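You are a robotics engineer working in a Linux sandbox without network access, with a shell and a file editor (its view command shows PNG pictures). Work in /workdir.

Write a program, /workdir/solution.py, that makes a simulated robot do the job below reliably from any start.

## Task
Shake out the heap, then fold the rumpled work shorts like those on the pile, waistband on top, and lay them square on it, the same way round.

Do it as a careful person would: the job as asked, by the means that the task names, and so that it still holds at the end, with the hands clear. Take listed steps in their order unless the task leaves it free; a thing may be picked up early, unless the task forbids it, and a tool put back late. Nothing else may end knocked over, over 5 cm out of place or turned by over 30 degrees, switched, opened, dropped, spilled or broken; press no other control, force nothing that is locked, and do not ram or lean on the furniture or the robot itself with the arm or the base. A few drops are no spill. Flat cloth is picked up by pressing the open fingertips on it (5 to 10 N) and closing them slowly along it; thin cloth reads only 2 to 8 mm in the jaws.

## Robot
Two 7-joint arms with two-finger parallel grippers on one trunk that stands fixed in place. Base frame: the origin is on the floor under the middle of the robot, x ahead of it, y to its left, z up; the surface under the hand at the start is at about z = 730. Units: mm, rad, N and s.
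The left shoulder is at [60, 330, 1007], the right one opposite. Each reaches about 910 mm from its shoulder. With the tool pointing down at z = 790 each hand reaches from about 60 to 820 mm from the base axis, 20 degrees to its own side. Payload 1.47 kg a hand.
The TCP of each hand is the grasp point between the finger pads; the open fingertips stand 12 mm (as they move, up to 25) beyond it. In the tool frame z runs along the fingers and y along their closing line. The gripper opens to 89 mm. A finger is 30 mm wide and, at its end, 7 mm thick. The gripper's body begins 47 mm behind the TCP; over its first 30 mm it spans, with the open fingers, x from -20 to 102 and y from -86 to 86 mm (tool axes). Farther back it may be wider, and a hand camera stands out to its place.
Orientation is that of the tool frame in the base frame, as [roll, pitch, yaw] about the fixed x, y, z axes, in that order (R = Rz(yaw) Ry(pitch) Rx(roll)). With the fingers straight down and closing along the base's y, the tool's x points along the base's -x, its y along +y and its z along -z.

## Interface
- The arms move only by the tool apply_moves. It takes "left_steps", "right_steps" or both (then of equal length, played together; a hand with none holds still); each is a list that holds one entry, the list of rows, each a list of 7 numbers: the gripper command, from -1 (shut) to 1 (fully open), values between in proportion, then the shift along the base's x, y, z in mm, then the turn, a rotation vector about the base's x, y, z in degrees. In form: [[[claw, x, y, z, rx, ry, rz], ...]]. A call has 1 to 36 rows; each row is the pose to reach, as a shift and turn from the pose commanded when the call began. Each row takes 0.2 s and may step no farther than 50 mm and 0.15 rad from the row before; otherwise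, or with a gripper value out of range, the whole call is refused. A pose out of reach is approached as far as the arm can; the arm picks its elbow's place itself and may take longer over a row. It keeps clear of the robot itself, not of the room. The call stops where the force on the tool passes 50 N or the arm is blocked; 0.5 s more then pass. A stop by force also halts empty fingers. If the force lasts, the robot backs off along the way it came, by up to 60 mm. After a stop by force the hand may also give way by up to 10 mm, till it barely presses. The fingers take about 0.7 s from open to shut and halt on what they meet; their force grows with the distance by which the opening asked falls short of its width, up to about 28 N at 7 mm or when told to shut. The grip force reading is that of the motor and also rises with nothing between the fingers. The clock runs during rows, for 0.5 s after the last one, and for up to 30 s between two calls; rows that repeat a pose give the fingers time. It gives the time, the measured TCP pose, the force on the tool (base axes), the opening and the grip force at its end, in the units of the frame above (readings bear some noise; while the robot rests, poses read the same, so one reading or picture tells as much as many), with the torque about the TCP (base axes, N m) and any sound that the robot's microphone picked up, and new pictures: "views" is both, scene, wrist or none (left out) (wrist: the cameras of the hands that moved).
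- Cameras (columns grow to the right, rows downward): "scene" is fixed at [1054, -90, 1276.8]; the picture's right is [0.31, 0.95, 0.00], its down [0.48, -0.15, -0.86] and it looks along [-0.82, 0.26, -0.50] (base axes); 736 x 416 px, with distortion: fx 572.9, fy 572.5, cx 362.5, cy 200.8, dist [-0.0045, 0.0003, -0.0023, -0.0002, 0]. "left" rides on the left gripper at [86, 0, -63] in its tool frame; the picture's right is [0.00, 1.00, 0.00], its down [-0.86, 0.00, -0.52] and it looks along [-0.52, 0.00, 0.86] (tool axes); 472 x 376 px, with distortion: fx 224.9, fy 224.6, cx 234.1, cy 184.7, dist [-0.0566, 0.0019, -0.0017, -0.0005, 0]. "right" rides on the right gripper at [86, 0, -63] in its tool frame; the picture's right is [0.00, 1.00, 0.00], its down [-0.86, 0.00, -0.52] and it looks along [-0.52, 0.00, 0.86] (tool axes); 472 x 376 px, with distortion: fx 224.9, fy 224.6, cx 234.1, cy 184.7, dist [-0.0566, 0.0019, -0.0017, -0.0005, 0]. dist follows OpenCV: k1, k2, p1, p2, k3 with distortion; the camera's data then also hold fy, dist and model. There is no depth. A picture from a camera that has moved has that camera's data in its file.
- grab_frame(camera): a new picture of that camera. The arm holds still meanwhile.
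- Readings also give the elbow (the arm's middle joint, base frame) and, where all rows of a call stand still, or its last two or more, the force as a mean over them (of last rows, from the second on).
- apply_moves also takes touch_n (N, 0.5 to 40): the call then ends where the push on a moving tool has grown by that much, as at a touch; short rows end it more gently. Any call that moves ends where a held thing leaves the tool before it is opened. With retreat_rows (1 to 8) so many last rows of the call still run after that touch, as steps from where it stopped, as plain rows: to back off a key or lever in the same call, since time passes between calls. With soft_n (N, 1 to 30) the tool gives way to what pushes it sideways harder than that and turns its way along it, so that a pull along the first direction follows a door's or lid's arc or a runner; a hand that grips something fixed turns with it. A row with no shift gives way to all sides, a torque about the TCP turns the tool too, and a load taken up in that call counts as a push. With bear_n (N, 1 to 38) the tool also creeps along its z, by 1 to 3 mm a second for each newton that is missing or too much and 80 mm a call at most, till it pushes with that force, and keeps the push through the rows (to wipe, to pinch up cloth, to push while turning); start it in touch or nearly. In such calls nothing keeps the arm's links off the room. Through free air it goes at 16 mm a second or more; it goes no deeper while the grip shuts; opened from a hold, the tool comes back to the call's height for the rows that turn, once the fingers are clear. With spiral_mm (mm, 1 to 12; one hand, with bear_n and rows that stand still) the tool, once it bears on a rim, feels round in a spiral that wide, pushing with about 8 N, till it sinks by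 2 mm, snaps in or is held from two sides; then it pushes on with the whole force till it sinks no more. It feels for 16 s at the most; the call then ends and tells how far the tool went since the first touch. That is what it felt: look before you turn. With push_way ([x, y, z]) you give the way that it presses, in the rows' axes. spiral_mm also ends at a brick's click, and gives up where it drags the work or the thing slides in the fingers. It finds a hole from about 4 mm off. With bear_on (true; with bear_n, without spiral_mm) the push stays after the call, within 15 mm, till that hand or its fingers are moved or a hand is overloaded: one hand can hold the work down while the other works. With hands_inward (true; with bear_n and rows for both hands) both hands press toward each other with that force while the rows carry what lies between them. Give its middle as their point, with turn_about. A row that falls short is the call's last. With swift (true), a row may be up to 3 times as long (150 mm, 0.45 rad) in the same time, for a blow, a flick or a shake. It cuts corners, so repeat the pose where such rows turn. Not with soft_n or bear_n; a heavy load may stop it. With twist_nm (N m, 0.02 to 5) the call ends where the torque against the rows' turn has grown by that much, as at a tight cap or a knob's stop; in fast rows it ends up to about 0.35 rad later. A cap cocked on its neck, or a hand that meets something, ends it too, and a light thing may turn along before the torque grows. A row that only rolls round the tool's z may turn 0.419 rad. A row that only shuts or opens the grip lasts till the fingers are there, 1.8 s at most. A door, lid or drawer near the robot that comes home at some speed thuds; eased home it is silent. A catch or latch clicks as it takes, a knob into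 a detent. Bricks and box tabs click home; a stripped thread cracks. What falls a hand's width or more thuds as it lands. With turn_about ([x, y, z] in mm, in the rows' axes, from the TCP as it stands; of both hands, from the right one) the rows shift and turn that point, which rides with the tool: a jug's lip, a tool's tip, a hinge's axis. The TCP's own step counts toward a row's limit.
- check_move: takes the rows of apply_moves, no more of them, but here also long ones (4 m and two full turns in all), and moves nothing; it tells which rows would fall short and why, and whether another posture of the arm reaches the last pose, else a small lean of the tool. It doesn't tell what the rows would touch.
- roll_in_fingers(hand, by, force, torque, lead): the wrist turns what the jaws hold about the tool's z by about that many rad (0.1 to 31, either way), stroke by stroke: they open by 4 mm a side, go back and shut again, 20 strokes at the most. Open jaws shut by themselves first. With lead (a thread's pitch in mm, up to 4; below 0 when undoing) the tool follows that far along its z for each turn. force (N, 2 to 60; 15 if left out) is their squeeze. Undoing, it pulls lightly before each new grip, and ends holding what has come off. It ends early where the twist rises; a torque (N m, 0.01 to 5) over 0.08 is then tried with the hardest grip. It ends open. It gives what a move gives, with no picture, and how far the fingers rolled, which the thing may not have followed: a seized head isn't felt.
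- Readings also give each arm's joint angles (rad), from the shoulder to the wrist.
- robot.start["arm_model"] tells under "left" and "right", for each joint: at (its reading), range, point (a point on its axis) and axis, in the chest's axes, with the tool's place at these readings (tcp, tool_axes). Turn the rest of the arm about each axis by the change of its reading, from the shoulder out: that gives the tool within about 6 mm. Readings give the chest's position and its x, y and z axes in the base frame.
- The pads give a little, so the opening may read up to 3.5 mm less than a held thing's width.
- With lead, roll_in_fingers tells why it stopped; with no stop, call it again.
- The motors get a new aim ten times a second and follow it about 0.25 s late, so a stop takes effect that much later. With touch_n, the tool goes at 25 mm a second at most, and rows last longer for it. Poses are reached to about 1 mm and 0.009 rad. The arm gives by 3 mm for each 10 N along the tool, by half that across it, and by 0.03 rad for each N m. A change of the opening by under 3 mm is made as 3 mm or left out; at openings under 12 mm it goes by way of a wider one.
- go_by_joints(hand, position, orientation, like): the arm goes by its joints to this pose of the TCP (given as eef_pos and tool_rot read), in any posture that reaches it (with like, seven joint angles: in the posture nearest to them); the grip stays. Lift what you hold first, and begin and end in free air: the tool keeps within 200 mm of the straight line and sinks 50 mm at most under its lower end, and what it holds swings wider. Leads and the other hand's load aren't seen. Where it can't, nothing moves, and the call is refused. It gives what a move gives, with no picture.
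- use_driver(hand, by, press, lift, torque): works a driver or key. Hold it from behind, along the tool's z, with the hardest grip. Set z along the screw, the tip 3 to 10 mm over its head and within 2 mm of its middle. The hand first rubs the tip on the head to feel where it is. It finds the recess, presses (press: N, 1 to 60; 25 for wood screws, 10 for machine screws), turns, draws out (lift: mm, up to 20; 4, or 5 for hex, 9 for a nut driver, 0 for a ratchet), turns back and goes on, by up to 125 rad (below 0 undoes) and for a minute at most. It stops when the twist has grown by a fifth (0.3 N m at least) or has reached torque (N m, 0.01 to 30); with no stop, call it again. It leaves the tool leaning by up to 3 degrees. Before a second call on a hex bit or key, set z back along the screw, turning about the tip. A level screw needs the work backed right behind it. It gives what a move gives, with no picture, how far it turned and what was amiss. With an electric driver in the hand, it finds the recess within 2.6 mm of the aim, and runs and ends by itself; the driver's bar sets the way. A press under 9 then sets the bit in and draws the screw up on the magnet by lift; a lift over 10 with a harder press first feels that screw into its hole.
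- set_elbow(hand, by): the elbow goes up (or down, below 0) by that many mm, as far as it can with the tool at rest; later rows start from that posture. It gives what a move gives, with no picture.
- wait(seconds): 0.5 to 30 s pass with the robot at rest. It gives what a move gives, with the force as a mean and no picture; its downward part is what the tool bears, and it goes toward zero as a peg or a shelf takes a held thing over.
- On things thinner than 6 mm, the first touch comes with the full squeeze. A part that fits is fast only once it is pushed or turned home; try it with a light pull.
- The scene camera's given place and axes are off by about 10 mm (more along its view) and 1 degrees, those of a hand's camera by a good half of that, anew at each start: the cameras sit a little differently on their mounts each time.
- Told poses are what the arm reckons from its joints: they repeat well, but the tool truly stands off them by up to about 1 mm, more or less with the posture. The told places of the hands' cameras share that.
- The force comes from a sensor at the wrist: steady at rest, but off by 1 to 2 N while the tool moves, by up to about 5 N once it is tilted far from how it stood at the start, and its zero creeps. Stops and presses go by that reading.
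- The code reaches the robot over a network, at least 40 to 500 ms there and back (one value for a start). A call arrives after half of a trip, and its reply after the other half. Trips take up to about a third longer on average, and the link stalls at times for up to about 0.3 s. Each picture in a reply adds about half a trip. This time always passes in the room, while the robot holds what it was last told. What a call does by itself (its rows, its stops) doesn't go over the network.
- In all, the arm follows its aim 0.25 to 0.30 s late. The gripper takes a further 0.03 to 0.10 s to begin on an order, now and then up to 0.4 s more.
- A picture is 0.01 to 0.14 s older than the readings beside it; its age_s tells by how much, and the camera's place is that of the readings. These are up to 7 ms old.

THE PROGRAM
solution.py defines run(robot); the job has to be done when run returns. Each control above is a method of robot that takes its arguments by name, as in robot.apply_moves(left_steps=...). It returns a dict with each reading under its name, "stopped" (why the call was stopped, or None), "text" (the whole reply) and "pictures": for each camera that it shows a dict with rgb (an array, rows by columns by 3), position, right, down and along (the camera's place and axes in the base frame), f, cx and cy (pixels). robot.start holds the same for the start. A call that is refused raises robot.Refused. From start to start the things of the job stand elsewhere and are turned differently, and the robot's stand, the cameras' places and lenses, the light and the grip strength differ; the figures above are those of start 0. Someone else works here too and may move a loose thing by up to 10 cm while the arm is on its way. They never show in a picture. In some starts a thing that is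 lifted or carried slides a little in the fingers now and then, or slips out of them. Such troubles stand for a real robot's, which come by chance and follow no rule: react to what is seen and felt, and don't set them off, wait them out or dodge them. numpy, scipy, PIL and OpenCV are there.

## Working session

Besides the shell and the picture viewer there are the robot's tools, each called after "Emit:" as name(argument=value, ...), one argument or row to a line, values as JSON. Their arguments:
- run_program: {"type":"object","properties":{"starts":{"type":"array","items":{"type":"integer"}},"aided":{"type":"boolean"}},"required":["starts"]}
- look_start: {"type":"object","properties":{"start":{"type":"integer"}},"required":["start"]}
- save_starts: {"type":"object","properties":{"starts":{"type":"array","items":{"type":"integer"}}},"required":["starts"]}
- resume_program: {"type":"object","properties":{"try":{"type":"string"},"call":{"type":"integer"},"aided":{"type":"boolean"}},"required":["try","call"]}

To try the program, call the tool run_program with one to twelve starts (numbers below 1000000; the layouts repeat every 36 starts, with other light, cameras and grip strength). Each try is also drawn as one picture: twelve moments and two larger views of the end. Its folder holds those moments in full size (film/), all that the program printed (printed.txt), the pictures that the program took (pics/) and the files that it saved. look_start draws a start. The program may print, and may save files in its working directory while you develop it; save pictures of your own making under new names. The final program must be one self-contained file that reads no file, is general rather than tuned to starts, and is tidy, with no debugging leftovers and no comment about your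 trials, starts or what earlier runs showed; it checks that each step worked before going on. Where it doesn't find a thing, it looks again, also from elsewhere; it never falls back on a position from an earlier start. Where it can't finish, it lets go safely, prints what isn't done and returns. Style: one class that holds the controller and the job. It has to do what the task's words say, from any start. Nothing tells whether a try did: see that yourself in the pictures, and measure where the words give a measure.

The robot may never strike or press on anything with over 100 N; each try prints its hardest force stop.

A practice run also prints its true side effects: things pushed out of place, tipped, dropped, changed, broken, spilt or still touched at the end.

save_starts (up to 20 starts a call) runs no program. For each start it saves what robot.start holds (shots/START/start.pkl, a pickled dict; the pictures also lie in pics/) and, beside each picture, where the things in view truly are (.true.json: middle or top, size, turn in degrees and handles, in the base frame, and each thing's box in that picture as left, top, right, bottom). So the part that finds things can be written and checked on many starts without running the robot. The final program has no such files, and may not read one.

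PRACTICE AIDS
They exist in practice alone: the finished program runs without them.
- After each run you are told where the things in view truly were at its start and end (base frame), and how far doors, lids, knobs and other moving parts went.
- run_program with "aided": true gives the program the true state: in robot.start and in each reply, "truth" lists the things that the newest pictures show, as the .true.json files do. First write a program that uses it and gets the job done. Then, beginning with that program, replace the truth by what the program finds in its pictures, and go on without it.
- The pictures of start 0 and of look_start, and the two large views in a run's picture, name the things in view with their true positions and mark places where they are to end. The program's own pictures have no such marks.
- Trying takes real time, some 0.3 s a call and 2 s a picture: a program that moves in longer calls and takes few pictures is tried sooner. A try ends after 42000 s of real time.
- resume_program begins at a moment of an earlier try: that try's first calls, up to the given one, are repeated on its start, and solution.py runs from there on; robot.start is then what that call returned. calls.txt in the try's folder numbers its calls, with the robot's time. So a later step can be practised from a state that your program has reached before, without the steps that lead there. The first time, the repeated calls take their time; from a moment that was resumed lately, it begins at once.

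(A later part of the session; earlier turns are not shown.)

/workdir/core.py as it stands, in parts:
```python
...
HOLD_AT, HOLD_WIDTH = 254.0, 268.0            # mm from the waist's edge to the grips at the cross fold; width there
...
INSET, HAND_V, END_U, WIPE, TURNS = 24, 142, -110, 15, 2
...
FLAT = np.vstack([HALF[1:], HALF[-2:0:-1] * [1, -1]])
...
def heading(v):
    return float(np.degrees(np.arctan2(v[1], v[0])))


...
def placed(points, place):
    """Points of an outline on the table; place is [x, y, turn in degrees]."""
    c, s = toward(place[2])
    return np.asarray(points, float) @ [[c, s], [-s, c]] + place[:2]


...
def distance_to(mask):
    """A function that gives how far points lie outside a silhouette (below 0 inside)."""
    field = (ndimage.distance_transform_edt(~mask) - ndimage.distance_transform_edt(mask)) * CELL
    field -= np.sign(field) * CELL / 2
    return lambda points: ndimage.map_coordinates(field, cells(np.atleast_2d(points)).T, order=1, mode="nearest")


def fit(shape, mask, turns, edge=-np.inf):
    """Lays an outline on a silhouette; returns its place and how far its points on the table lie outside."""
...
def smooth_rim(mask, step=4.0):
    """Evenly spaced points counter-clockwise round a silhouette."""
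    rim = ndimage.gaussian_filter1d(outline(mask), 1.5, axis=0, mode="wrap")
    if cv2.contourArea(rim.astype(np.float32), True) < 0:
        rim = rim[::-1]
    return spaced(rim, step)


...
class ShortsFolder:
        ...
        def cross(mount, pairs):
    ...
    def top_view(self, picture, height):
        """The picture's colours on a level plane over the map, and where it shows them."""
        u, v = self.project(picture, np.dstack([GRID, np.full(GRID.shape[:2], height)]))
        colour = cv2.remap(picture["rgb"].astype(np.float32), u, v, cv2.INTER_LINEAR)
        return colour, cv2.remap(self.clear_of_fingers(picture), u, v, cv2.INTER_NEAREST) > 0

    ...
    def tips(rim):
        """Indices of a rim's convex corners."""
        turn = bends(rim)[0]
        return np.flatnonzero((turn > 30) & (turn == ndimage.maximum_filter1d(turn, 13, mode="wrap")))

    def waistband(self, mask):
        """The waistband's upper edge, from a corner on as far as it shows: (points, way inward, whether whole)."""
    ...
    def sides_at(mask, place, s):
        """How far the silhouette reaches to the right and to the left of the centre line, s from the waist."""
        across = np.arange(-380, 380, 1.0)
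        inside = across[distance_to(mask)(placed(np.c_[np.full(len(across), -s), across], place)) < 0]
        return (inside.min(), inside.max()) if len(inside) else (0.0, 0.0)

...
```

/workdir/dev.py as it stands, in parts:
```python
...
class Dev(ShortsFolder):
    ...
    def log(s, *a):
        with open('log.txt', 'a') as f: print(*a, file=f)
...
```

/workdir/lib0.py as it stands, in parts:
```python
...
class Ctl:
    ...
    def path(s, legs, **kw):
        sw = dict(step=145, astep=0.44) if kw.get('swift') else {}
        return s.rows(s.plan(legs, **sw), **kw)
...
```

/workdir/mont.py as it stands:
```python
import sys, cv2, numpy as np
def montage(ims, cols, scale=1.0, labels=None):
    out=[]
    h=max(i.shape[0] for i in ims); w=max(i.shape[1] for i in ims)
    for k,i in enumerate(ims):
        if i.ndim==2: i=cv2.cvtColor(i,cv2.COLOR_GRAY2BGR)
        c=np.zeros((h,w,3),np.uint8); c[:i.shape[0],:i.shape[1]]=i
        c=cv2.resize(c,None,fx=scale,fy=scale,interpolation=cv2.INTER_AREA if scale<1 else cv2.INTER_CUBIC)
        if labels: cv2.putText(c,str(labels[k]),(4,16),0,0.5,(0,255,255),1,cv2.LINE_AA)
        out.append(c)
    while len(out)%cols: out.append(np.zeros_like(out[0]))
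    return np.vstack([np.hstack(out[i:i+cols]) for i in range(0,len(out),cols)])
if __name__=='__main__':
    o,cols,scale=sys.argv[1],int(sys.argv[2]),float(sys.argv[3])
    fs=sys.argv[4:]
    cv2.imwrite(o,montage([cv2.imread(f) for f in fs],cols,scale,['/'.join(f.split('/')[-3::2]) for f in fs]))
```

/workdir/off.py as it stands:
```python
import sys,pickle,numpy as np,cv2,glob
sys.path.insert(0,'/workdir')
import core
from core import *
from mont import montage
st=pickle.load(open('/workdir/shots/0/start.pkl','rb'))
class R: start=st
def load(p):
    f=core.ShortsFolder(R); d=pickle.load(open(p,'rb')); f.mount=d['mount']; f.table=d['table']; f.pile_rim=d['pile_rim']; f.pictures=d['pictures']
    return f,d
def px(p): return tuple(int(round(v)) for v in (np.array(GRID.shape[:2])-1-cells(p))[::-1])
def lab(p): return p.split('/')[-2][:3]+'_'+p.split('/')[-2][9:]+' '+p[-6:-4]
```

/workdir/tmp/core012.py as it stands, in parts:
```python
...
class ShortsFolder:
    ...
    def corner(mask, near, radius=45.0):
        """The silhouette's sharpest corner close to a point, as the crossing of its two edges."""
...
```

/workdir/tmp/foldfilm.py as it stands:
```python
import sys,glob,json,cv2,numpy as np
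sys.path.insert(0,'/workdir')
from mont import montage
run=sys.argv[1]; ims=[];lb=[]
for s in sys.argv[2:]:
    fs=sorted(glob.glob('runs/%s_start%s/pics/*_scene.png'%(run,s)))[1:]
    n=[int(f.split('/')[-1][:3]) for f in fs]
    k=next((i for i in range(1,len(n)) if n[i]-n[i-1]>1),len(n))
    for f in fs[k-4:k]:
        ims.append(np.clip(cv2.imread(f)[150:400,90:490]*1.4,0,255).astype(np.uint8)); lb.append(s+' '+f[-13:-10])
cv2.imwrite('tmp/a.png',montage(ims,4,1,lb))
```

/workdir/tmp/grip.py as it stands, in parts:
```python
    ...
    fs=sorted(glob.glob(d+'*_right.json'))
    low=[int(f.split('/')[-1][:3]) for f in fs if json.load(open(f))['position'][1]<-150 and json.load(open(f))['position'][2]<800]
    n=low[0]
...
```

View /workdir/tmp/a.png

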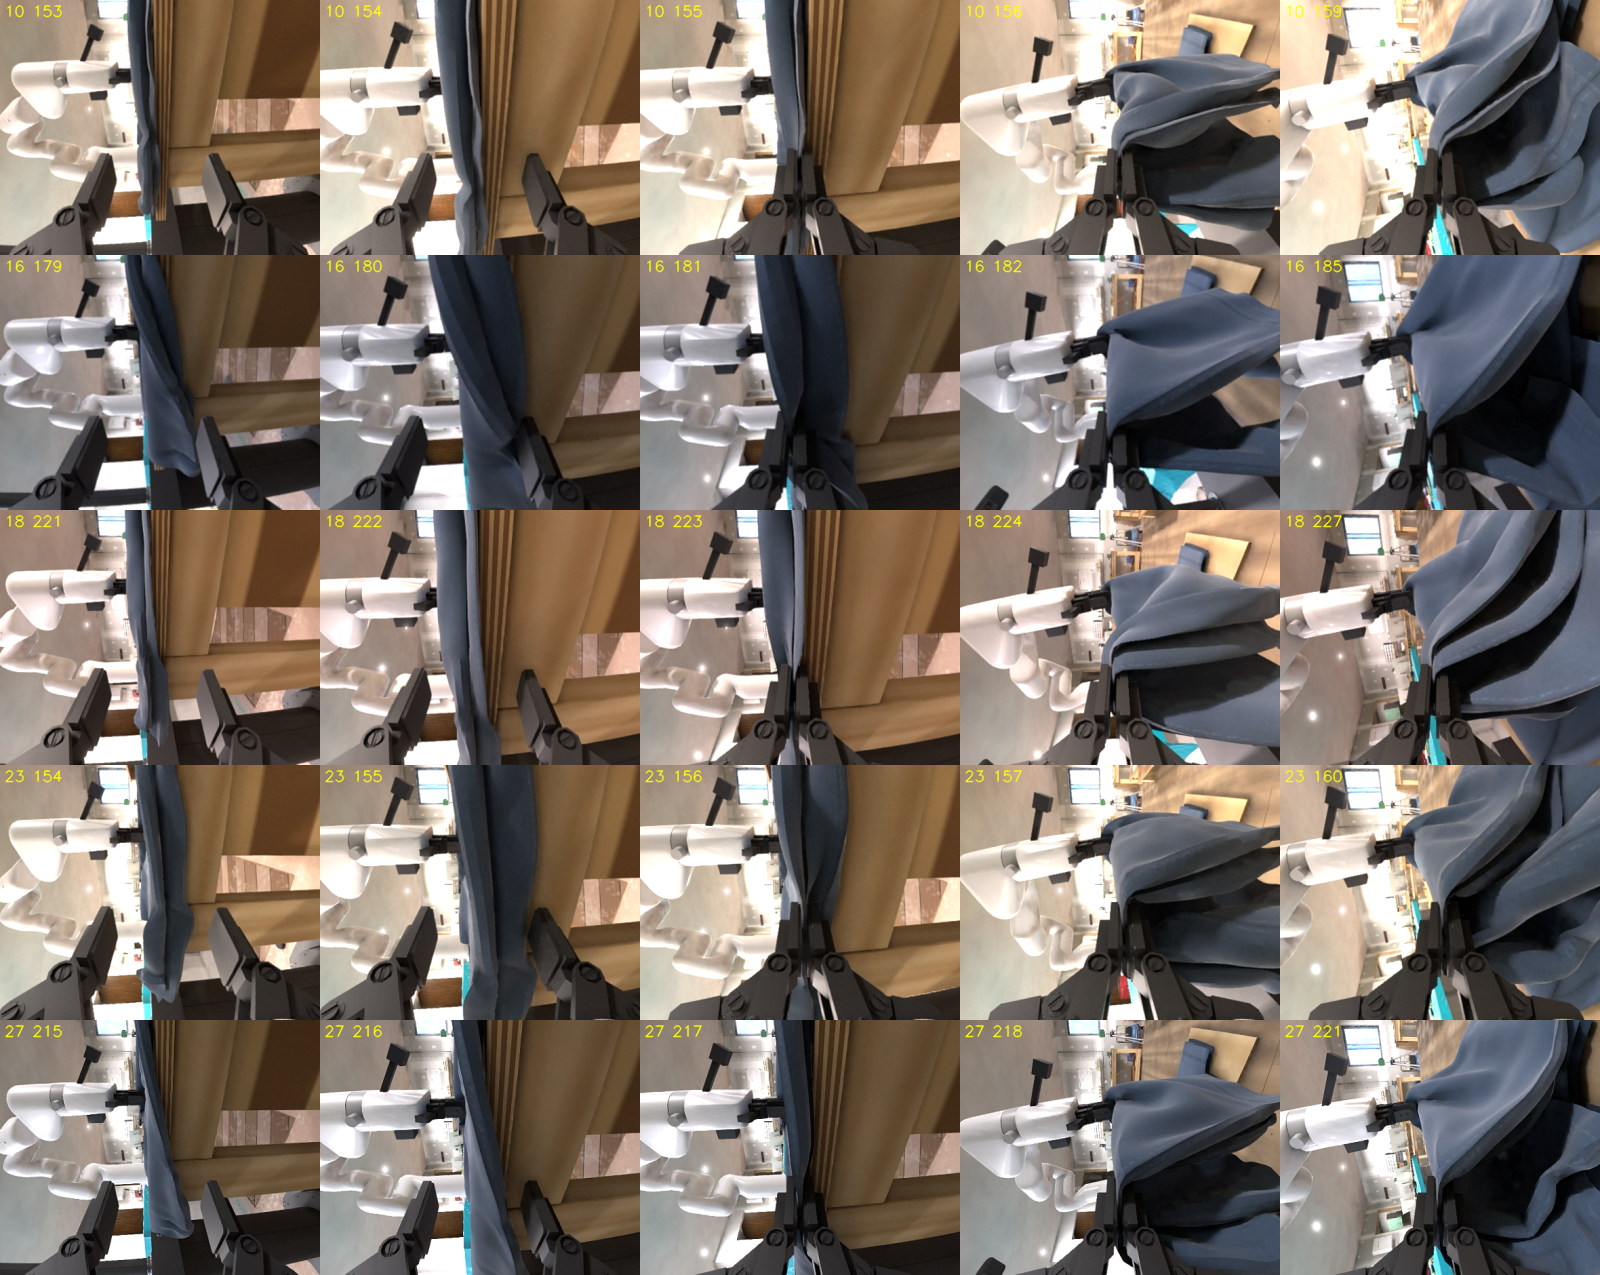

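```bash
cd /workdir && sed -i "s/\[1:\]$/[:]/; s/    n=\[int/    fs=[f for f in fs if int(f.split('\/')[-1][:3])>5]\n    n=[int/" tmp/foldfilm.py; ls runs/025_start18/pics/*_scene.png | sed 's/.*\///' | tr '\n' ' '; python3 tmp/foldfilm.py 025 18 10 23 15 17
```

```text
000_scene.png 178_scene.png 179_scene.png 183_scene.png 184_scene.png 185_scene.png 186_scene.png 215_scene.png 216_scene.png 219_scene.png 220_scene.png 221_scene.png 222_scene.png 223_scene.png 224_scene.png 225_scene.png 226_scene.png 227_scene.png 228_scene.png 229_scene.png 230_scene.png 231_scene.png 232_scene.png Traceback (most recent call last):
  File "/workdir/tmp/foldfilm.py", line 12, in <module>
    cv2.imwrite('tmp/a.png',montage(ims,4,1,lb))
                            ~~~~~~~^^^^^^^^^^^^
  File "/workdir/mont.py", line 4, in montage
    h=max(i.shape[0] for i in ims); w=max(i.shape[1] for i in ims)
ValueError: max() iterable argument is empty
```

```bash
cd /workdir && sed -i "s/if n\[i\]-n\[i-1\]>1)/if n[i]-n[i-1]>8)/" tmp/foldfilm.py; python3 tmp/foldfilm.py 025 18 10 23 15 17
```

```text
(no output)
```

View /workdir/tmp/a.png

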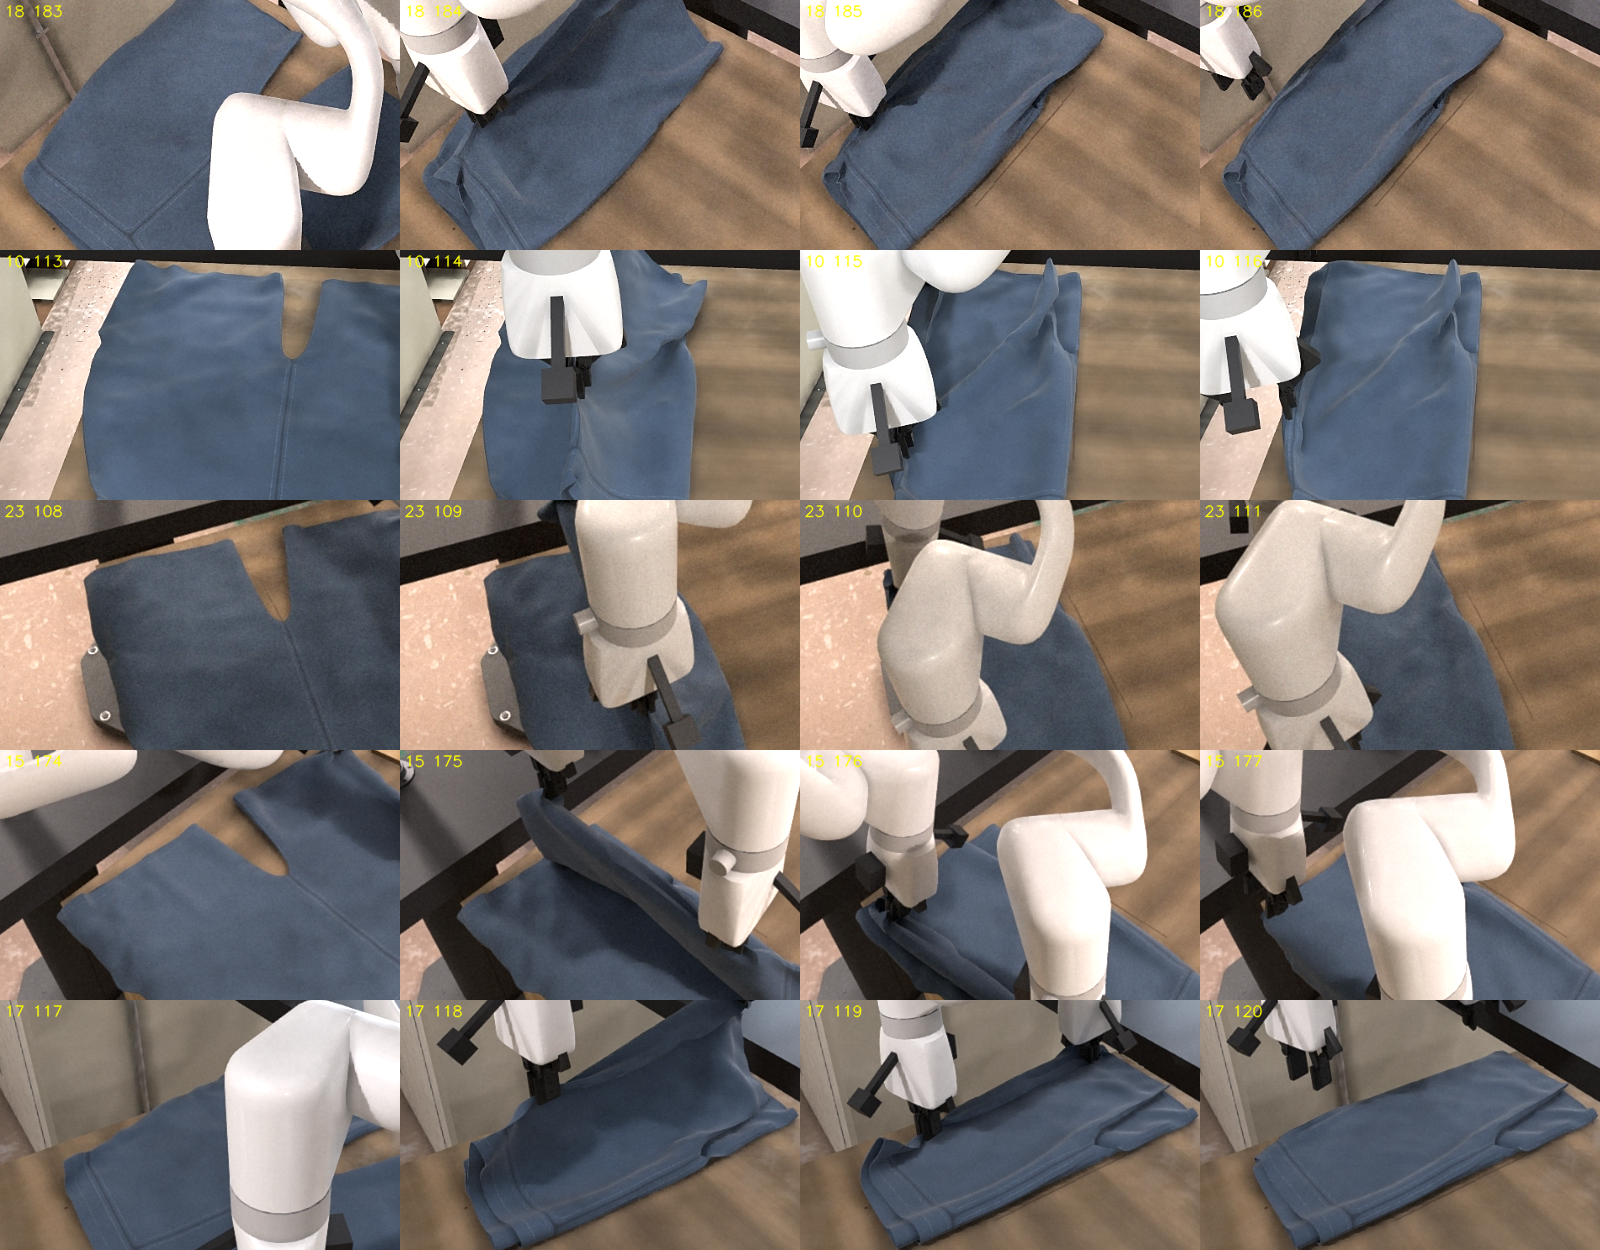

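```bash
cd /workdir
cat > tmp/bandeval.py <<'E'
import sys; sys.path.insert(0,'/workdir')
from off import *
from multiprocessing import Pool
def one(p):
    try: f,d=load(p)
    except Exception as e: return None
    t=d.get('truth'); m=d.get('mask')
    if m is None or not t or 'own_corners' not in t or d['tag'] not in ('waist','band','turn','tips','one','end','pair'): return None
    c=np.array(t['own_corners'])[2:]; n=np.array(t['neck']); L=np.linalg.norm((c[0]-c[1])[:2])
    dist=distance_to(m)(np.vstack([c,n])[:,:2])
    e,inw,whole=f.waistband(m)
    if e is None: return (lab(p),d['tag'],round(L),dist.round().tolist(),None,None,None,None)
    err=min(np.abs([np.linalg.norm(e[0]-a[:2]),np.linalg.norm(e[-1]-b[:2])]).tolist() for a,b in (c,c[::-1]))
    return (lab(p),d['tag'],round(L),dist.round().tolist(),round(np.linalg.norm(e[-1]-e[0])),bool(whole),np.round(err).tolist(),None)
if __name__=='__main__':
    ps=[p for r in sys.argv[1:] for p in sorted(glob.glob('runs/%s_*/top_*.pkl'%r))]
    with Pool(4) as P: R=[r for r in P.map(one,ps) if r]
    good=[r for r in R if r[5] and max(r[6])<25]
    print(len(R),'views;',len(good),'whole & right')
    for r in R:
        if r not in good and (r[2]>335 or (r[4] or 0)>270): print(*r[:7])
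E
nproc; time python3 tmp/bandeval.py 021 023 025
```

```text
2
283 views; 103 whole & right
021_10 02 waist 330 [-46.0, -35.0, -5.0] 286 False [47.0, 50.0]
021_10 03 waist 310 [5.0, -47.0, 5.0] 336 False [7.0, 72.0]
021_10 04 waist 289 [1.0, -41.0, 4.0] 328 False [3.0, 72.0]
021_10 05 waist 274 [-4.0, -41.0, 4.0] 316 False [3.0, 72.0]
021_10 06 tips 267 [-5.0, -41.0, 4.0] 312 False [4.0, 72.0]
021_10 07 tips 336 [2.0, -72.0, -84.0] None None None
021_17 02 tips 378 [-70.0, 1.0, -59.0] 389 False [3.0, 218.0]
021_17 06 tips 219 [-3.0, -9.0, -41.0] 388 False [118.0, 199.0]
021_17 15 waist 344 [-1.0, -10.0, 1.0] 346 False [13.0, 29.0]
021_18 02 tips 373 [-63.0, -4.0, -67.0] None None None
021_19 02 tips 360 [-39.0, -2.0, -47.0] None None None
021_19 03 waist 384 [2.0, -10.0, -9.0] 377 False [4.0, 14.0]
021_19 08 waist 255 [-67.0, -1.0, -59.0] 296 False [149.0, 167.0]
021_20 02 tips 367 [-58.0, -9.0, -61.0] None None None
021_20 03 waist 379 [2.0, -9.0, 1.0] 381 False [4.0, 14.0]
021_20 04 waist 368 [0.0, -22.0, 1.0] 368 False [1.0, 8.0]
021_20 08 tips 353 [1.0, -4.0, -7.0] 264 False [3.0, 92.0]
021_20 09 tips 368 [0.0, 4.0, 1.0] 288 False [7.0, 86.0]
021_20 10 one 359 [-59.0, -1.0, -84.0] None None None
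021_23 16 waist 328 [-19.0, -5.0, 0.0] 345 True [15.0, 37.0]
021_23 17 waist 328 [-18.0, -5.0, 0.0] 345 True [16.0, 37.0]
021_23 18 end 313 [-19.0, -7.0, 0.0] 314 False [41.0, 47.0]
021_25 02 tips 379 [-34.0, 1.0, -47.0] None None None
021_25 03 waist 381 [0.0, -16.0, 1.0] 337 False [3.0, 43.0]
021_25 04 waist 321 [-2.0, -23.0, 2.0] 337 True [28.0, 1.0]
021_25 06 waist 314 [-5.0, -15.0, 0.0] 340 False [5.0, 43.0]
021_25 07 tips 320 [-6.0, -4.0, 1.0] 337 False [6.0, 30.0]
021_8 05 tips 351 [-60.0, 3.0, -86.0] None None None
021_8 11 waist 345 [-9.0, -101.0, -59.0] 301 False [344.0, 385.0]
021_8 16 tips 348 [1.0, -100.0, -68.0] None None None
021_9 02 tips 377 [-52.0, -9.0, -51.0] None None None
023_10 02 tips 285 [-27.0, 1.0, -47.0] 389 False [6.0, 261.0]
023_10 03 turn 382 [6.0, -24.0, 2.0] 388 True [9.0, 29.0]
023_15 08 tips 358 [3.0, -7.0, -116.0] None None None
023_15 09 tips 354 [4.0, -9.0, -108.0] None None None
023_15 10 end 357 [3.0, -7.0, -111.0] None None None
023_17 02 tips 373 [-77.0, -6.0, -31.0] None None None
023_17 05 tips 355 [4.0, -12.0, 3.0] 284 False [8.0, 63.0]
023_17 06 tips 370 [2.0, -7.0, 0.0] None None None
023_17 10 tips 349 [1.0, -4.0, 3.0] 333 False [3.0, 26.0]
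023_18 02 tips 344 [-58.0, -39.0, -74.0] None None None
023_19 02 tips 368 [-72.0, -15.0, -56.0] None None None
023_19 06 tips 368 [0.0, -9.0, 0.0] None None None
023_19 07 tips 368 [0.0, -9.0, 0.0] None None None
023_19 08 one 370 [-1.0, -12.0, -15.0] None None None
023_23 06 tips 353 [1.0, -13.0, -1.0] None None None
023_8 03 tips 258 [1.0, -39.0, 0.0] 308 False [3.0, 73.0]
023_9 02 tips 367 [-62.0, -9.0, -53.0] None None None
025_10 02 tips 357 [-67.0, -5.0, -44.0] None None None
025_15 03 band 323 [2.0, -36.0, 2.0] 340 False [5.0, 77.0]
025_15 04 band 304 [-5.0, -25.0, 2.0] 324 False [5.0, 39.0]
025_15 05 tips 282 [-9.0, -31.0, 2.0] 276 False [37.0, 35.0]
025_15 08 band 20 [-3.0, -14.0, 0.0] 389 False [477.0, 232.0]
025_15 09 end 19 [-5.0, -15.0, 1.0] 390 False [469.0, 231.0]
025_17 02 tips 381 [-63.0, -9.0, -30.0] None None None
025_17 03 band 376 [2.0, -12.0, -1.0] 388 False [4.0, 18.0]
025_17 07 band 26 [1.0, -21.0, -34.0] 313 False [414.0, 199.0]
025_18 02 tips 374 [-59.0, -6.0, -55.0] None None None
025_18 03 band 381 [1.0, -24.0, 1.0] 377 False [5.0, 11.0]
025_19 02 tips 374 [-76.0, -4.0, -37.0] None None None
025_19 03 band 358 [-1.0, -30.0, -4.0] 324 False [0.0, 35.0]
025_19 04 band 308 [-1.0, -31.0, 1.0] 332 False [1.0, 44.0]
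025_19 05 tips 290 [-7.0, -35.0, -2.0] 329 False [6.0, 60.0]
025_19 07 waist 344 [-58.0, -31.0, -55.0] 360 True [67.0, 71.0]
025_24 05 band 363 [3.0, -2.0, 1.0] 316 False [5.0, 51.0]
025_24 06 band 273 [-1.0, -32.0, 2.0] 281 False [5.0, 74.0]
025_24 07 tips 260 [-5.0, -40.0, 1.0] 285 False [5.0, 78.0]
025_27 04 tips 355 [-57.0, -1.0, -81.0] None None None
025_9 02 tips 358 [-88.0, -3.0, -49.0] None None None
025_9 04 band 343 [-78.0, -80.0, -80.0] 372 False [92.0, 75.0]
real	0m18.567s
user	0m33.494s
sys	0m2.217s
```

```bash
cd /workdir && cat > tmp/bandshow.py <<'E'
import sys; sys.path.insert(0,'/workdir')
from off import *
ims=[];lb=[]
for a in sys.argv[1:]:
    r,s,k=a.split('_'); p='runs/%s_start%s/top_%s.pkl'%(r,s,k); f,d=load(p); m=d['mask']
    tot=0;W=0
    for pic in f.pictures:
        c,sh=f.top_view(pic,f.table+6); w=sh*(1e-12+ndimage.distance_transform_edt(sh)**3); tot=tot+c*w[...,None]; W=W+w
    im=tot/np.maximum(W,1e-13)[...,None]; g=np.median(im[m]); im=np.ascontiguousarray(np.clip((im-g)*2.5+130,0,255).astype(np.uint8)[::-1,::-1,::-1])
    rim=smooth_rim(m)
    for t in f.tips(rim): cv2.circle(im,px(rim[t]),4,(0,0,255),1)
    e,inw,wh=f.waistband(m)
    if e is not None: cv2.polylines(im,[np.array([px(q) for q in e])],False,(0,255,255) if wh else (255,0,255),1)
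    for q in d['truth']['own_corners'][2:]: cv2.circle(im,px(q),2,(0,255,0),-1)
    ims.append(im[70:410,230:570]); lb.append(a)
cv2.imwrite('tmp/a.png',montage(ims,4,1.15,lb))
E
python3 tmp/bandshow.py 025_24_05 021_20_08 023_17_05 023_19_06 023_23_06 025_17_03 025_18_03 025_19_03 021_25_03 021_20_04 025_15_03 021_17_15
```

```text
(no output)
```

View /workdir/tmp/a.png

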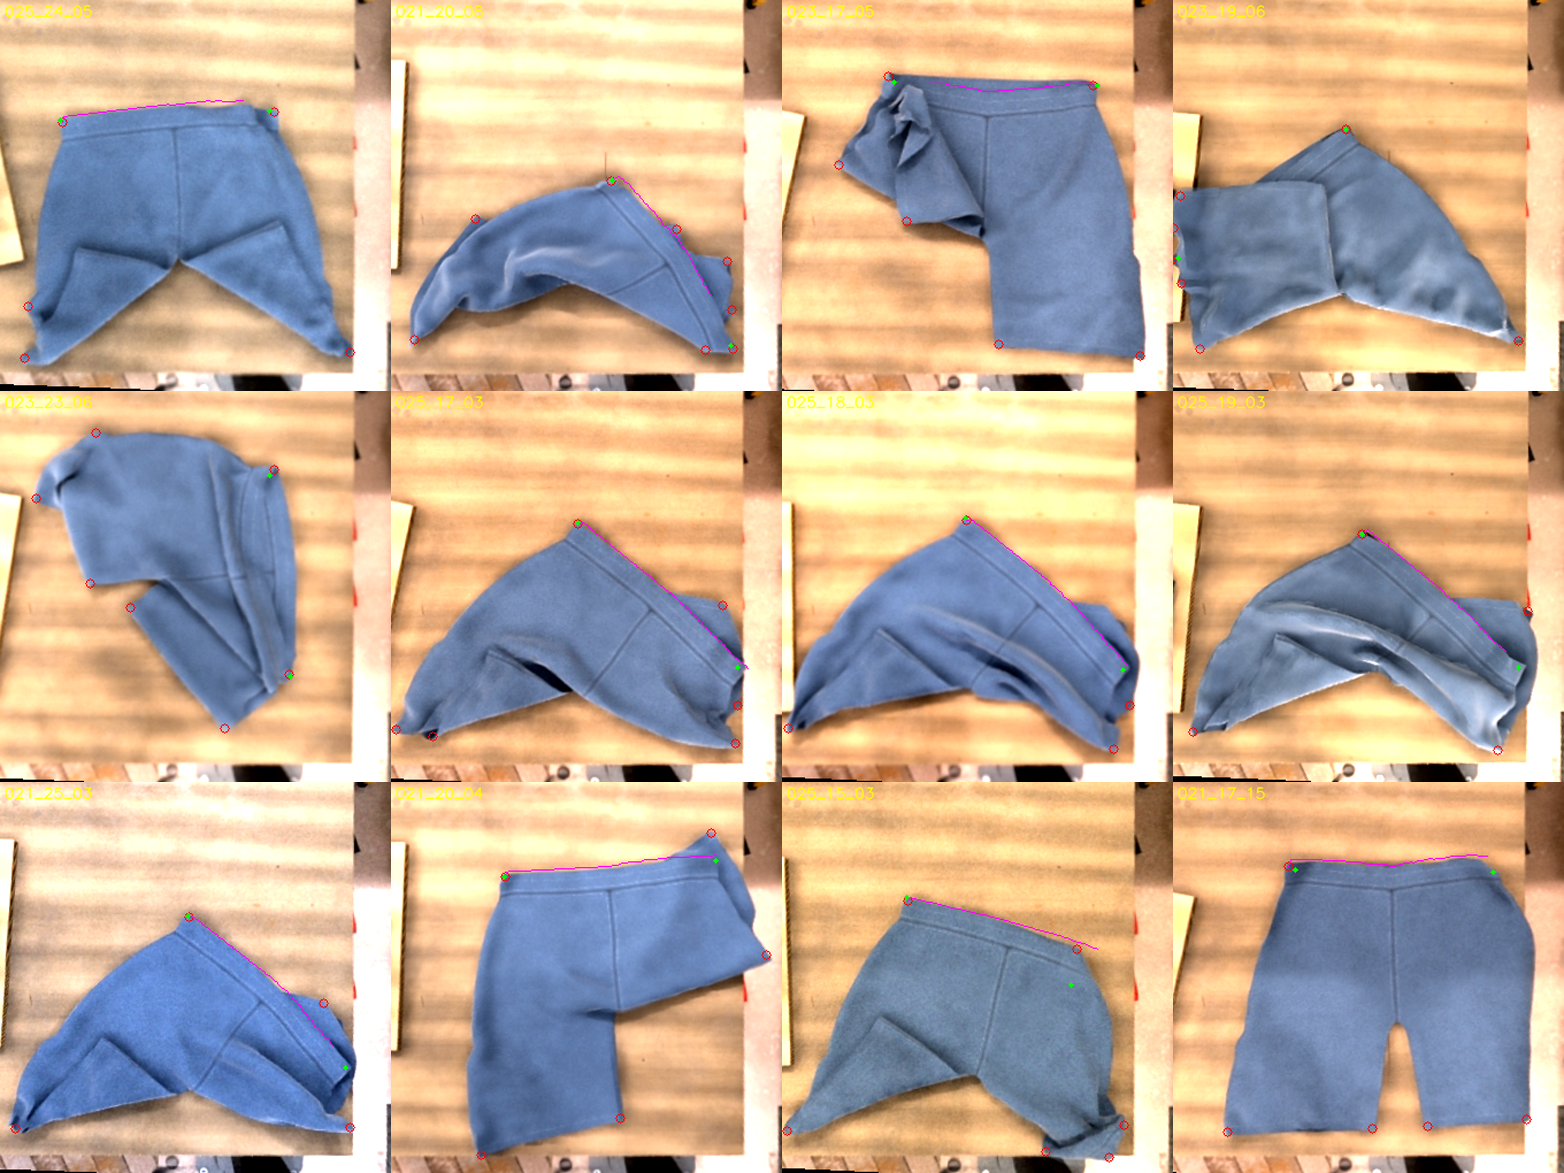

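```bash
cd /workdir && cat > tmp/tmpl.py <<'E'
import sys; sys.path.insert(0,'/workdir')
from off import *
np.set_printoptions(linewidth=200,suppress=True)
S=[5,25,45,70,100,150,200,254,300,350,400,425,450]
rows=[]
for p in [p for r in ('021','023','025') for p in sorted(glob.glob('runs/%s_*/top_*.pkl'%r))]:
    f,d=load(p)
    if d['tag']!='fold' or d['mask'] is None: continue
    m=d['mask']; t=d['truth']; place,mis=fit(FLAT,m,[0,-6],-78)
    dist=distance_to(m)
    # notch apex
    ss=np.arange(240,400,1.);vv=np.arange(-40,41,1.)
    P=np.stack(np.meshgrid(-ss,vv,indexing='ij'),-1); out=dist(placed(P.reshape(-1,2),place)).reshape(P.shape[:2])>0
    i=np.flatnonzero(out.any(1))[0]; apex=placed([-ss[i],vv[out[i+8]].mean()],place)
    c=np.array(t['own_corners'])[:,:2]; top=(np.array(t['neck'][:2]))
    pl=np.r_[top,heading(top-apex)]
    back=bool(np.cross((c[2]+c[3]-c[0]-c[1]), c[2]-c[3])>0)
    L=[f.sides_at(m,pl,s) for s in S]
    def gap(s):
        v=np.arange(-120,121,1.); o=v[dist(placed(np.c_[np.full(len(v),-s),v],pl))>0]; return (o.min(),o.max()) if len(o) else (0,0)
    def hem(v):
        s=np.arange(400,540,1.); return s[dist(placed(np.c_[-s,np.full(len(s),v)],pl))<0].max(initial=0)
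    loc=placed(c-top,[0,0,-pl[2]])
    print(lab(p),'B' if back else 'F','d',(place-pl).round(1),'apex',round(np.linalg.norm(top-apex)),'gap',np.array([gap(s) for s in (330,390,450)]).ravel().astype(int),'hem',[int(hem(v)) for v in (100,180,260,-100,-180)],'hemc',loc[:2][np.argsort(loc[:2,1])].round().ravel().astype(int))
    rows.append([back]+[l[1] for l in L]+[-l[0] for l in L])
R=np.array(rows,float); print(S)
for b in (0,1): print(b,np.median(R[R[:,0]==b,1:14],0),'\n ',np.median(R[R[:,0]==b,14:],0))
E
python3 tmp/tmpl.py 2>&1 | grep -v -i -E 'warn|cross'
```

```text
021_0 04 B d [-1.1  3.4  0.5] apex 285 gap [-22  23 -30  33 -36  45] hem [468, 471, 474, 465, 470] hemc [-457 -222 -475  297]
021_0 06 B d [-2.9  6.4  1.6] apex 288 gap [-21  20 -33  30 -39  38] hem [472, 479, 483, 468, 469] hemc [-470 -268 -484  288]
021_0 08 B d [-1.9  7.7  2.1] apex 286 gap [-23  18 -32  24 -40  32] hem [474, 478, 485, 465, 466] hemc [-467 -278 -484  279]
021_0 10 B d [-2.4  8.3  2.3] apex 286 gap [-21  17 -31  21 -37  28] hem [476, 480, 487, 466, 466] hemc [-467 -284 -486  276]
021_0 12 B d [-1.9  8.4  2. ] apex 286 gap [-22  17 -32  23 -39  30] hem [471, 477, 485, 464, 466] hemc [-466 -274 -484  278]
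021_0 14 B d [-1.8  8.9  2.5] apex 285 gap [-21  16 -32  21 -39  28] hem [475, 480, 486, 465, 467] hemc [-464 -283 -486  274]
021_0 16 B d [-2.5  5.5  2. ] apex 287 gap [-18  13 -25  18 -32  23] hem [471, 479, 489, 466, 475] hemc [-473 -235 -486  270]
021_0 18 B d [-1.8  6.9  1.7] apex 287 gap [-20  17 -30  21 -34  27] hem [470, 476, 484, 465, 469] hemc [-469 -262 -482  277]
021_0 20 B d [-3.   6.7  1.8] apex 286 gap [-21  16 -31  20 -37  26] hem [475, 478, 487, 468, 470] hemc [-470 -274 -486  274]
021_10 10 B d [-6.9 -2.2 -0.3] apex 291 gap [-23  20 -34  31 -41  39] hem [472, 475, 480, 472, 477] hemc [-464 -221 -482  299]
021_15 05 B d [-2.2  3.9  1. ] apex 285 gap [-23  23 -34  33 -39  41] hem [471, 473, 479, 469, 468] hemc [-461 -248 -482  288]
021_15 11 F d [ 8.4 -1.5 -0.2] apex 275 gap [-25  24 -30  33 -41  40] hem [453, 455, 458, 457, 460] hemc [-462 -262 -460  291]
021_16 04 B d [-2.3  2.8  1. ] apex 285 gap [-22  21 -27  30 -34  39] hem [470, 471, 475, 465, 469] hemc [-460 -228 -483  284]
021_17 04 B d [-2.   4.9  1.4] apex 288 gap [-20  23 -30  31 -41  36] hem [471, 475, 482, 468, 467] hemc [-456 -244 -488  289]
021_17 10 F d [5.2 3.8 1.7] apex 275 gap [-26  25 -38  33 -48  41] hem [461, 465, 475, 453, 450] hemc [-452 -261 -475  287]
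021_17 12 F d [7.1 3.2 1.4] apex 275 gap [-24  23 -35  32 -44  41] hem [460, 463, 471, 453, 454] hemc [-455 -259 -470  291]
021_17 14 F d [6.7 2.8 1.1] apex 271 gap [ -26   23  -36   29 -107   38] hem [458, 462, 470, 451, 449] hemc [-446 -239 -469  288]
021_17 16 F d [7.8 2.9 0.7] apex 267 gap [ -24   23  -32   31 -120   38] hem [455, 460, 467, 446, 445] hemc [-447 -257 -468  289]
021_17 18 F d [6.5 0.2 0. ] apex 271 gap [ -24   24  -35   32 -120   41] hem [455, 460, 466, 450, 447] hemc [-445 -255 -465  293]
021_17 20 F d [6.2 1.6 0.4] apex 272 gap [ -24   22  -33   30 -120   37] hem [457, 462, 467, 449, 448] hemc [-445 -242 -468  290]
021_18 06 B d [0.6 4.3 0.6] apex 286 gap [-24  23 -37  32 -46  39] hem [469, 468, 469, 466, 463] hemc [-448 -237 -475  299]
021_18 08 B d [-0.3  4.8  1.3] apex 286 gap [-23  19 -34  27 -43  30] hem [471, 472, 478, 466, 466] hemc [-452 -274 -482  286]
021_18 10 B d [-0.7  2.7  0.9] apex 286 gap [-22  19 -32  27 -41  31] hem [470, 472, 475, 469, 468] hemc [-453 -268 -479  289]
021_19 04 B d [2.  0.7 0.9] apex 281 gap [-23  24 -32  31 -42  35] hem [462, 469, 475, 461, 459] hemc [-449 -244 -474  289]
021_19 12 B d [ 0.7 -0.   1.1] apex 286 gap [-24  25 -33  34 -42  39] hem [465, 469, 481, 466, 466] hemc [-462 -267 -478  286]
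021_19 14 B d [0.7 1.3 1.3] apex 285 gap [-25  24 -33  30 -39  34] hem [465, 471, 479, 464, 464] hemc [-460 -257 -475  285]
021_19 16 B d [0.4 1.6 1.3] apex 286 gap [-24  23 -32  27 -37  32] hem [468, 470, 478, 466, 465] hemc [-461 -273 -469  279]
021_20 14 B d [25.4  0.7  0.1] apex 253 gap [ -28   25  -36   33 -120  120] hem [443, 444, 442, 435, 431] hemc [-419 -239 -445  286]
021_23 04 B d [-0.8 -0.1  0.4] apex 287 gap [-21  23 -28  35 -36  49] hem [467, 470, 476, 470, 469] hemc [-471 -253 -477  285]
021_23 06 B d [-0.2  1.7  0.7] apex 285 gap [-21  22 -29  33 -35  45] hem [469, 471, 478, 468, 466] hemc [-469 -267 -478  283]
021_25 10 B d [-0.7  4.5  1.2] apex 284 gap [-25  22 -35  30 -45  36] hem [469, 473, 479, 466, 464] hemc [-458 -247 -485  282]
021_9 04 B d [0.  5.1 1.1] apex 285 gap [-23  24 -32  35 -41  42] hem [469, 472, 475, 466, 463] hemc [-457 -252 -483  294]
021_9 06 B d [-1.5  1.5  0.8] apex 288 gap [-23  22 -30  31 -38  35] hem [471, 473, 476, 468, 467] hemc [-460 -254 -484  290]
021_9 08 B d [-1.3 -0.5  0.3] apex 287 gap [-21  22 -30  31 -38  37] hem [469, 473, 475, 468, 468] hemc [-462 -242 -481  293]
023_0 05 F d [-3.3  4.6  1. ] apex 281 gap [-19  18 -26  25 -32  29] hem [473, 477, 473, 468, 472] hemc [-479 -273 -470  255]
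023_16 08 F d [ 8.6 -6.5 -1.2] apex 267 gap [-23  20 -29  28 -40 101] hem [449, 451, 453, 452, 467] hemc [-474 -216 -459  288]
023_18 06 F d [ 9.4  1.4 -0. ] apex 276 gap [-23  20 -33  26 -40  35] hem [458, 459, 457, 457, 456] hemc [-457 -260 -455  276]
023_23 08 F d [0.7 0.5 0.7] apex 283 gap [-23  22 -34  29 -40  35] hem [469, 470, 473, 468, 467] hemc [-466 -267 -481  286]
023_24 06 F d [ 7.4 -7.1 -1.4] apex 276 gap [-25  24 -37  34 -45  42] hem [453, 454, 454, 458, 463] hemc [-468 -236 -460  297]
023_27 06 F d [ 4.4 -6.7 -1.4] apex 276 gap [-24  25 -35  36 -43  44] hem [455, 456, 457, 459, 464] hemc [-468 -250 -463  293]
023_8 05 F d [10.3  1.5  0.8] apex 277 gap [-27  22 -40  33 -50  39] hem [457, 457, 462, 456, 455] hemc [-462 -265 -461  272]
023_9 08 F d [6.5 4.5 0.3] apex 280 gap [-23  22 -34  25 -42  31] hem [460, 462, 461, 457, 457] hemc [-455 -261 -465  295]
025_0 05 F d [ 5.4 -1.6  0.2] apex 276 gap [-26  23 -39  32 -46  41] hem [459, 458, 464, 457, 461] hemc [-452 -298 -459  285]
025_10 04 B d [-1.9 -0.9  1. ] apex 282 gap [-16  19 -20  25 -26  29] hem [471, 471, 478, 463, 462] hemc [-470 -262 -481  297]
025_15 07 B d [-0.4  7.8  2.2] apex 284 gap [-23  19 -29  28 -40  36] hem [472, 477, 481, 464, 463] hemc [-464 -292 -487  286]
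025_16 06 B d [-2.7  2.3  0.6] apex 286 gap [-22  24 -32  35 -43  46] hem [468, 472, 478, 469, 467] hemc [-470 -249 -476  293]
025_17 05 B d [-1.   6.6  1.8] apex 283 gap [-21  21 -32  25 -33  26] hem [471, 476, 481, 467, 465] hemc [-464 -285 -485  284]
025_18 08 F d [-1.2 -2.1 -0.4] apex 283 gap [-22  23 -34  31 -42  43] hem [467, 467, 471, 469, 471] hemc [-484 -285 -467  291]
025_23 04 B d [-0.1 -2.1 -0.1] apex 286 gap [-21  22 -29  34 -33  48] hem [468, 469, 472, 468, 472] hemc [-474 -277 -472  283]
025_27 06 B d [-1.2  1.8  0.8] apex 286 gap [-23  24 -35  36 -43  46] hem [472, 473, 472, 467, 466] hemc [-467 -281 -477  284]
[5, 25, 45, 70, 100, 150, 200, 254, 300, 350, 400, 425, 450]
0 [188. 191. 199. 209. 222. 241. 254. 264. 279. 288. 293. 296. 296.] 
  [179. 187. 196. 209. 224. 240. 248. 247. 243. 245. 245. 244. 240.]
1 [165. 190. 194. 205. 217. 236. 250. 264. 269. 286. 291. 295. 295.] 
  [175. 186. 192. 205. 217. 236. 247. 249. 246. 250. 251. 256. 256.]
```

```bash
cd /workdir && python3 - <<'E'
import re
t0=0;out=''
for l in open('runs/025_start23/log.txt'):
    m=re.search(r'^#(\d+) (\w+) (.*?) ?t([\d.]+) r(\d+)',l)
    if m:
        t=float(m[4]); k='B' if 'bear' in m[3] else 'T' if 'touch' in m[3] else 'S' if 'swift' in m[3] else 'J' if m[2]=='go_by' else ''
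        out+='%s%.1f/%s '%(k,t-t0,m[5]); t0=t
    elif l.startswith('== saved'): out+='\n--'+l[8:30].split('call')[0]
print(out)
E
```

```text
2.0/7 6.1/22 2.2/12 3.0/16 4.7/22 3.1/16 2.3/13 4.4/18 1.8/10 1.6/8 
--  1.6/6 0.8/3 2.8/18 2.1/10 2.9/14 T2.0/11 1.4/7 4.3/18 T2.5/13 1.9/13 2.0/8 4.8/22 2.6/14 2.2/11 0.8/4 3.1/16 2.0/12 3.3/13 1.2/65 B1.5/113 B1.4/119 B3.6/282 0.9/80 4.3/272 S3.7/212 6.3/332 2.4/118 1.4/53 
-- one 0.8/13 0.8/2 2.6/9 2.1/6 4.7/13 1.8/46 B1.5/52 B1.4/52 B8.6/367 1.6/84 4.5/248 T1.6/72 0.8/31 S2.9/110 6.8/231 1.6/49 1.5/36 
-- one tips 0.8/13 3.4/9 J1.3/3 3.8/11 2.1/7 3.8/10 1.1/14 B1.4/42 B2.0/70 1.0/37 4.2/163 T1.7/60 0.8/24 S3.0/113 6.3/212 1.3/63 B1.0/52 B1.6/78 2.3/46 
-- one tips waist 1.8/7 2.4/9 2.8/12 2.0/9 4.9/22 1.2/24 B1.5/62 B1.4/93 B2.0/135 1.3/82 4.5/241 2.4/142 4.1/247 
-- tips waist halved cal1.2/36 3.2/14 2.6/13 2.1/9 4.7/20 1.6/9 5.0/20 T3.3/13 4.2/30 1.2/5 3.6/13 1.6/7 4.1/16 T2.9/11 1.2/5 2.6/10 2.5/9 3.2/12 T2.5/9 1.7/8 2.1/7 2.3/10 2.5/10 
-- tips waist halved cal1.5/5 0.8/3 2.0/8 2.1/8 2.7/11 1.6/7 1.5/6 J1.6/6 3.1/13 1.0/19 B1.5/67 B2.0/116 0.8/51 1.5/93 3.9/158 2.3/100 1.2/88 3.1/188 S2.5/140 3.3/164 4.1/220 2.9/156 1.9/103 2.3/69 3.5/19 3.1/10 1.4/4 2.2/7 1.7/5 1.7/5 5.4/16 4.2/13 
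-- draped 0.9/2 J1.7/5 4.2/13 T2.5/8 4.2/88 1.2/4 4.2/12 1.6/5 6.3/17 T2.6/8 1.4/18 1.2/4 5.8/17 1.6/6 6.4/18 T2.8/8 1.2/5 5.9/16 1.6/5 4.1/11 T2.5/8 1.4/5 1.4/4 3.8/11 1.7/6 4.0/11 T2.6/7 1.3/9 2.1/6 4.4/13 1.6/5 3.9/11 T2.5/7 1.6/6 2.0/6 4.4/13 1.7/6 3.9/11 T2.6/8 1.5/12 2.0/6 4.4/13 1.7/6 4.4/12 T2.6/7 1.7/5 1.2/4 4.4/12 1.7/5 1.7/5 J3.0/9 
```

```bash
cd /workdir && python3 - <<'E'
import json,cv2,numpy as np
out=[]
for s,ns in ((10,(153,154)),(27,(215,216))):
  for n in ns:
    j=json.load(open('runs/025_start%d/pics/%03d_right.json'%(s,n))); im=cv2.imread('runs/025_start%d/pics/%03d_right.png'%(s,n))
    A=np.column_stack([j['right'],j['down'],j['along']]); p=np.array(j['position']); print(p)
    # plane y=-81 rectification: x 620..320, z 760..610
    X,Z=np.meshgrid(np.arange(640,340,-.5),np.arange(770,600,-.5)); P=np.dstack([X,np.full(X.shape,-81.),Z]); L=(P-p)@A
    x,y=L[...,0]/L[...,2],L[...,1]/L[...,2]; g=1+j['dist'][0]*(x*x+y*y)
    r=cv2.remap(im,(j['f']*x*g+j['cx']).astype('f4'),(j['fy']*y*g+j['cy']).astype('f4'),cv2.INTER_CUBIC)
    r=np.ascontiguousarray(np.clip(r*1.5,0,255).astype('u1'))
    for z in range(760,600,-10): cv2.putText(r,'-%d'%z,(0,int((770-z)*2)+4),0,.4,(0,255,255),1)
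    out.append(r)
cv2.imwrite('tmp/a.png',np.vstack([np.hstack(out[:2]),np.hstack(out[2:])]))
E
```

```text
[ 540.2 -255.2  738.1]
[ 545.1 -175.3  738.6]
[ 521.  -255.3  740.6]
[ 525.1 -175.2  741. ]
```

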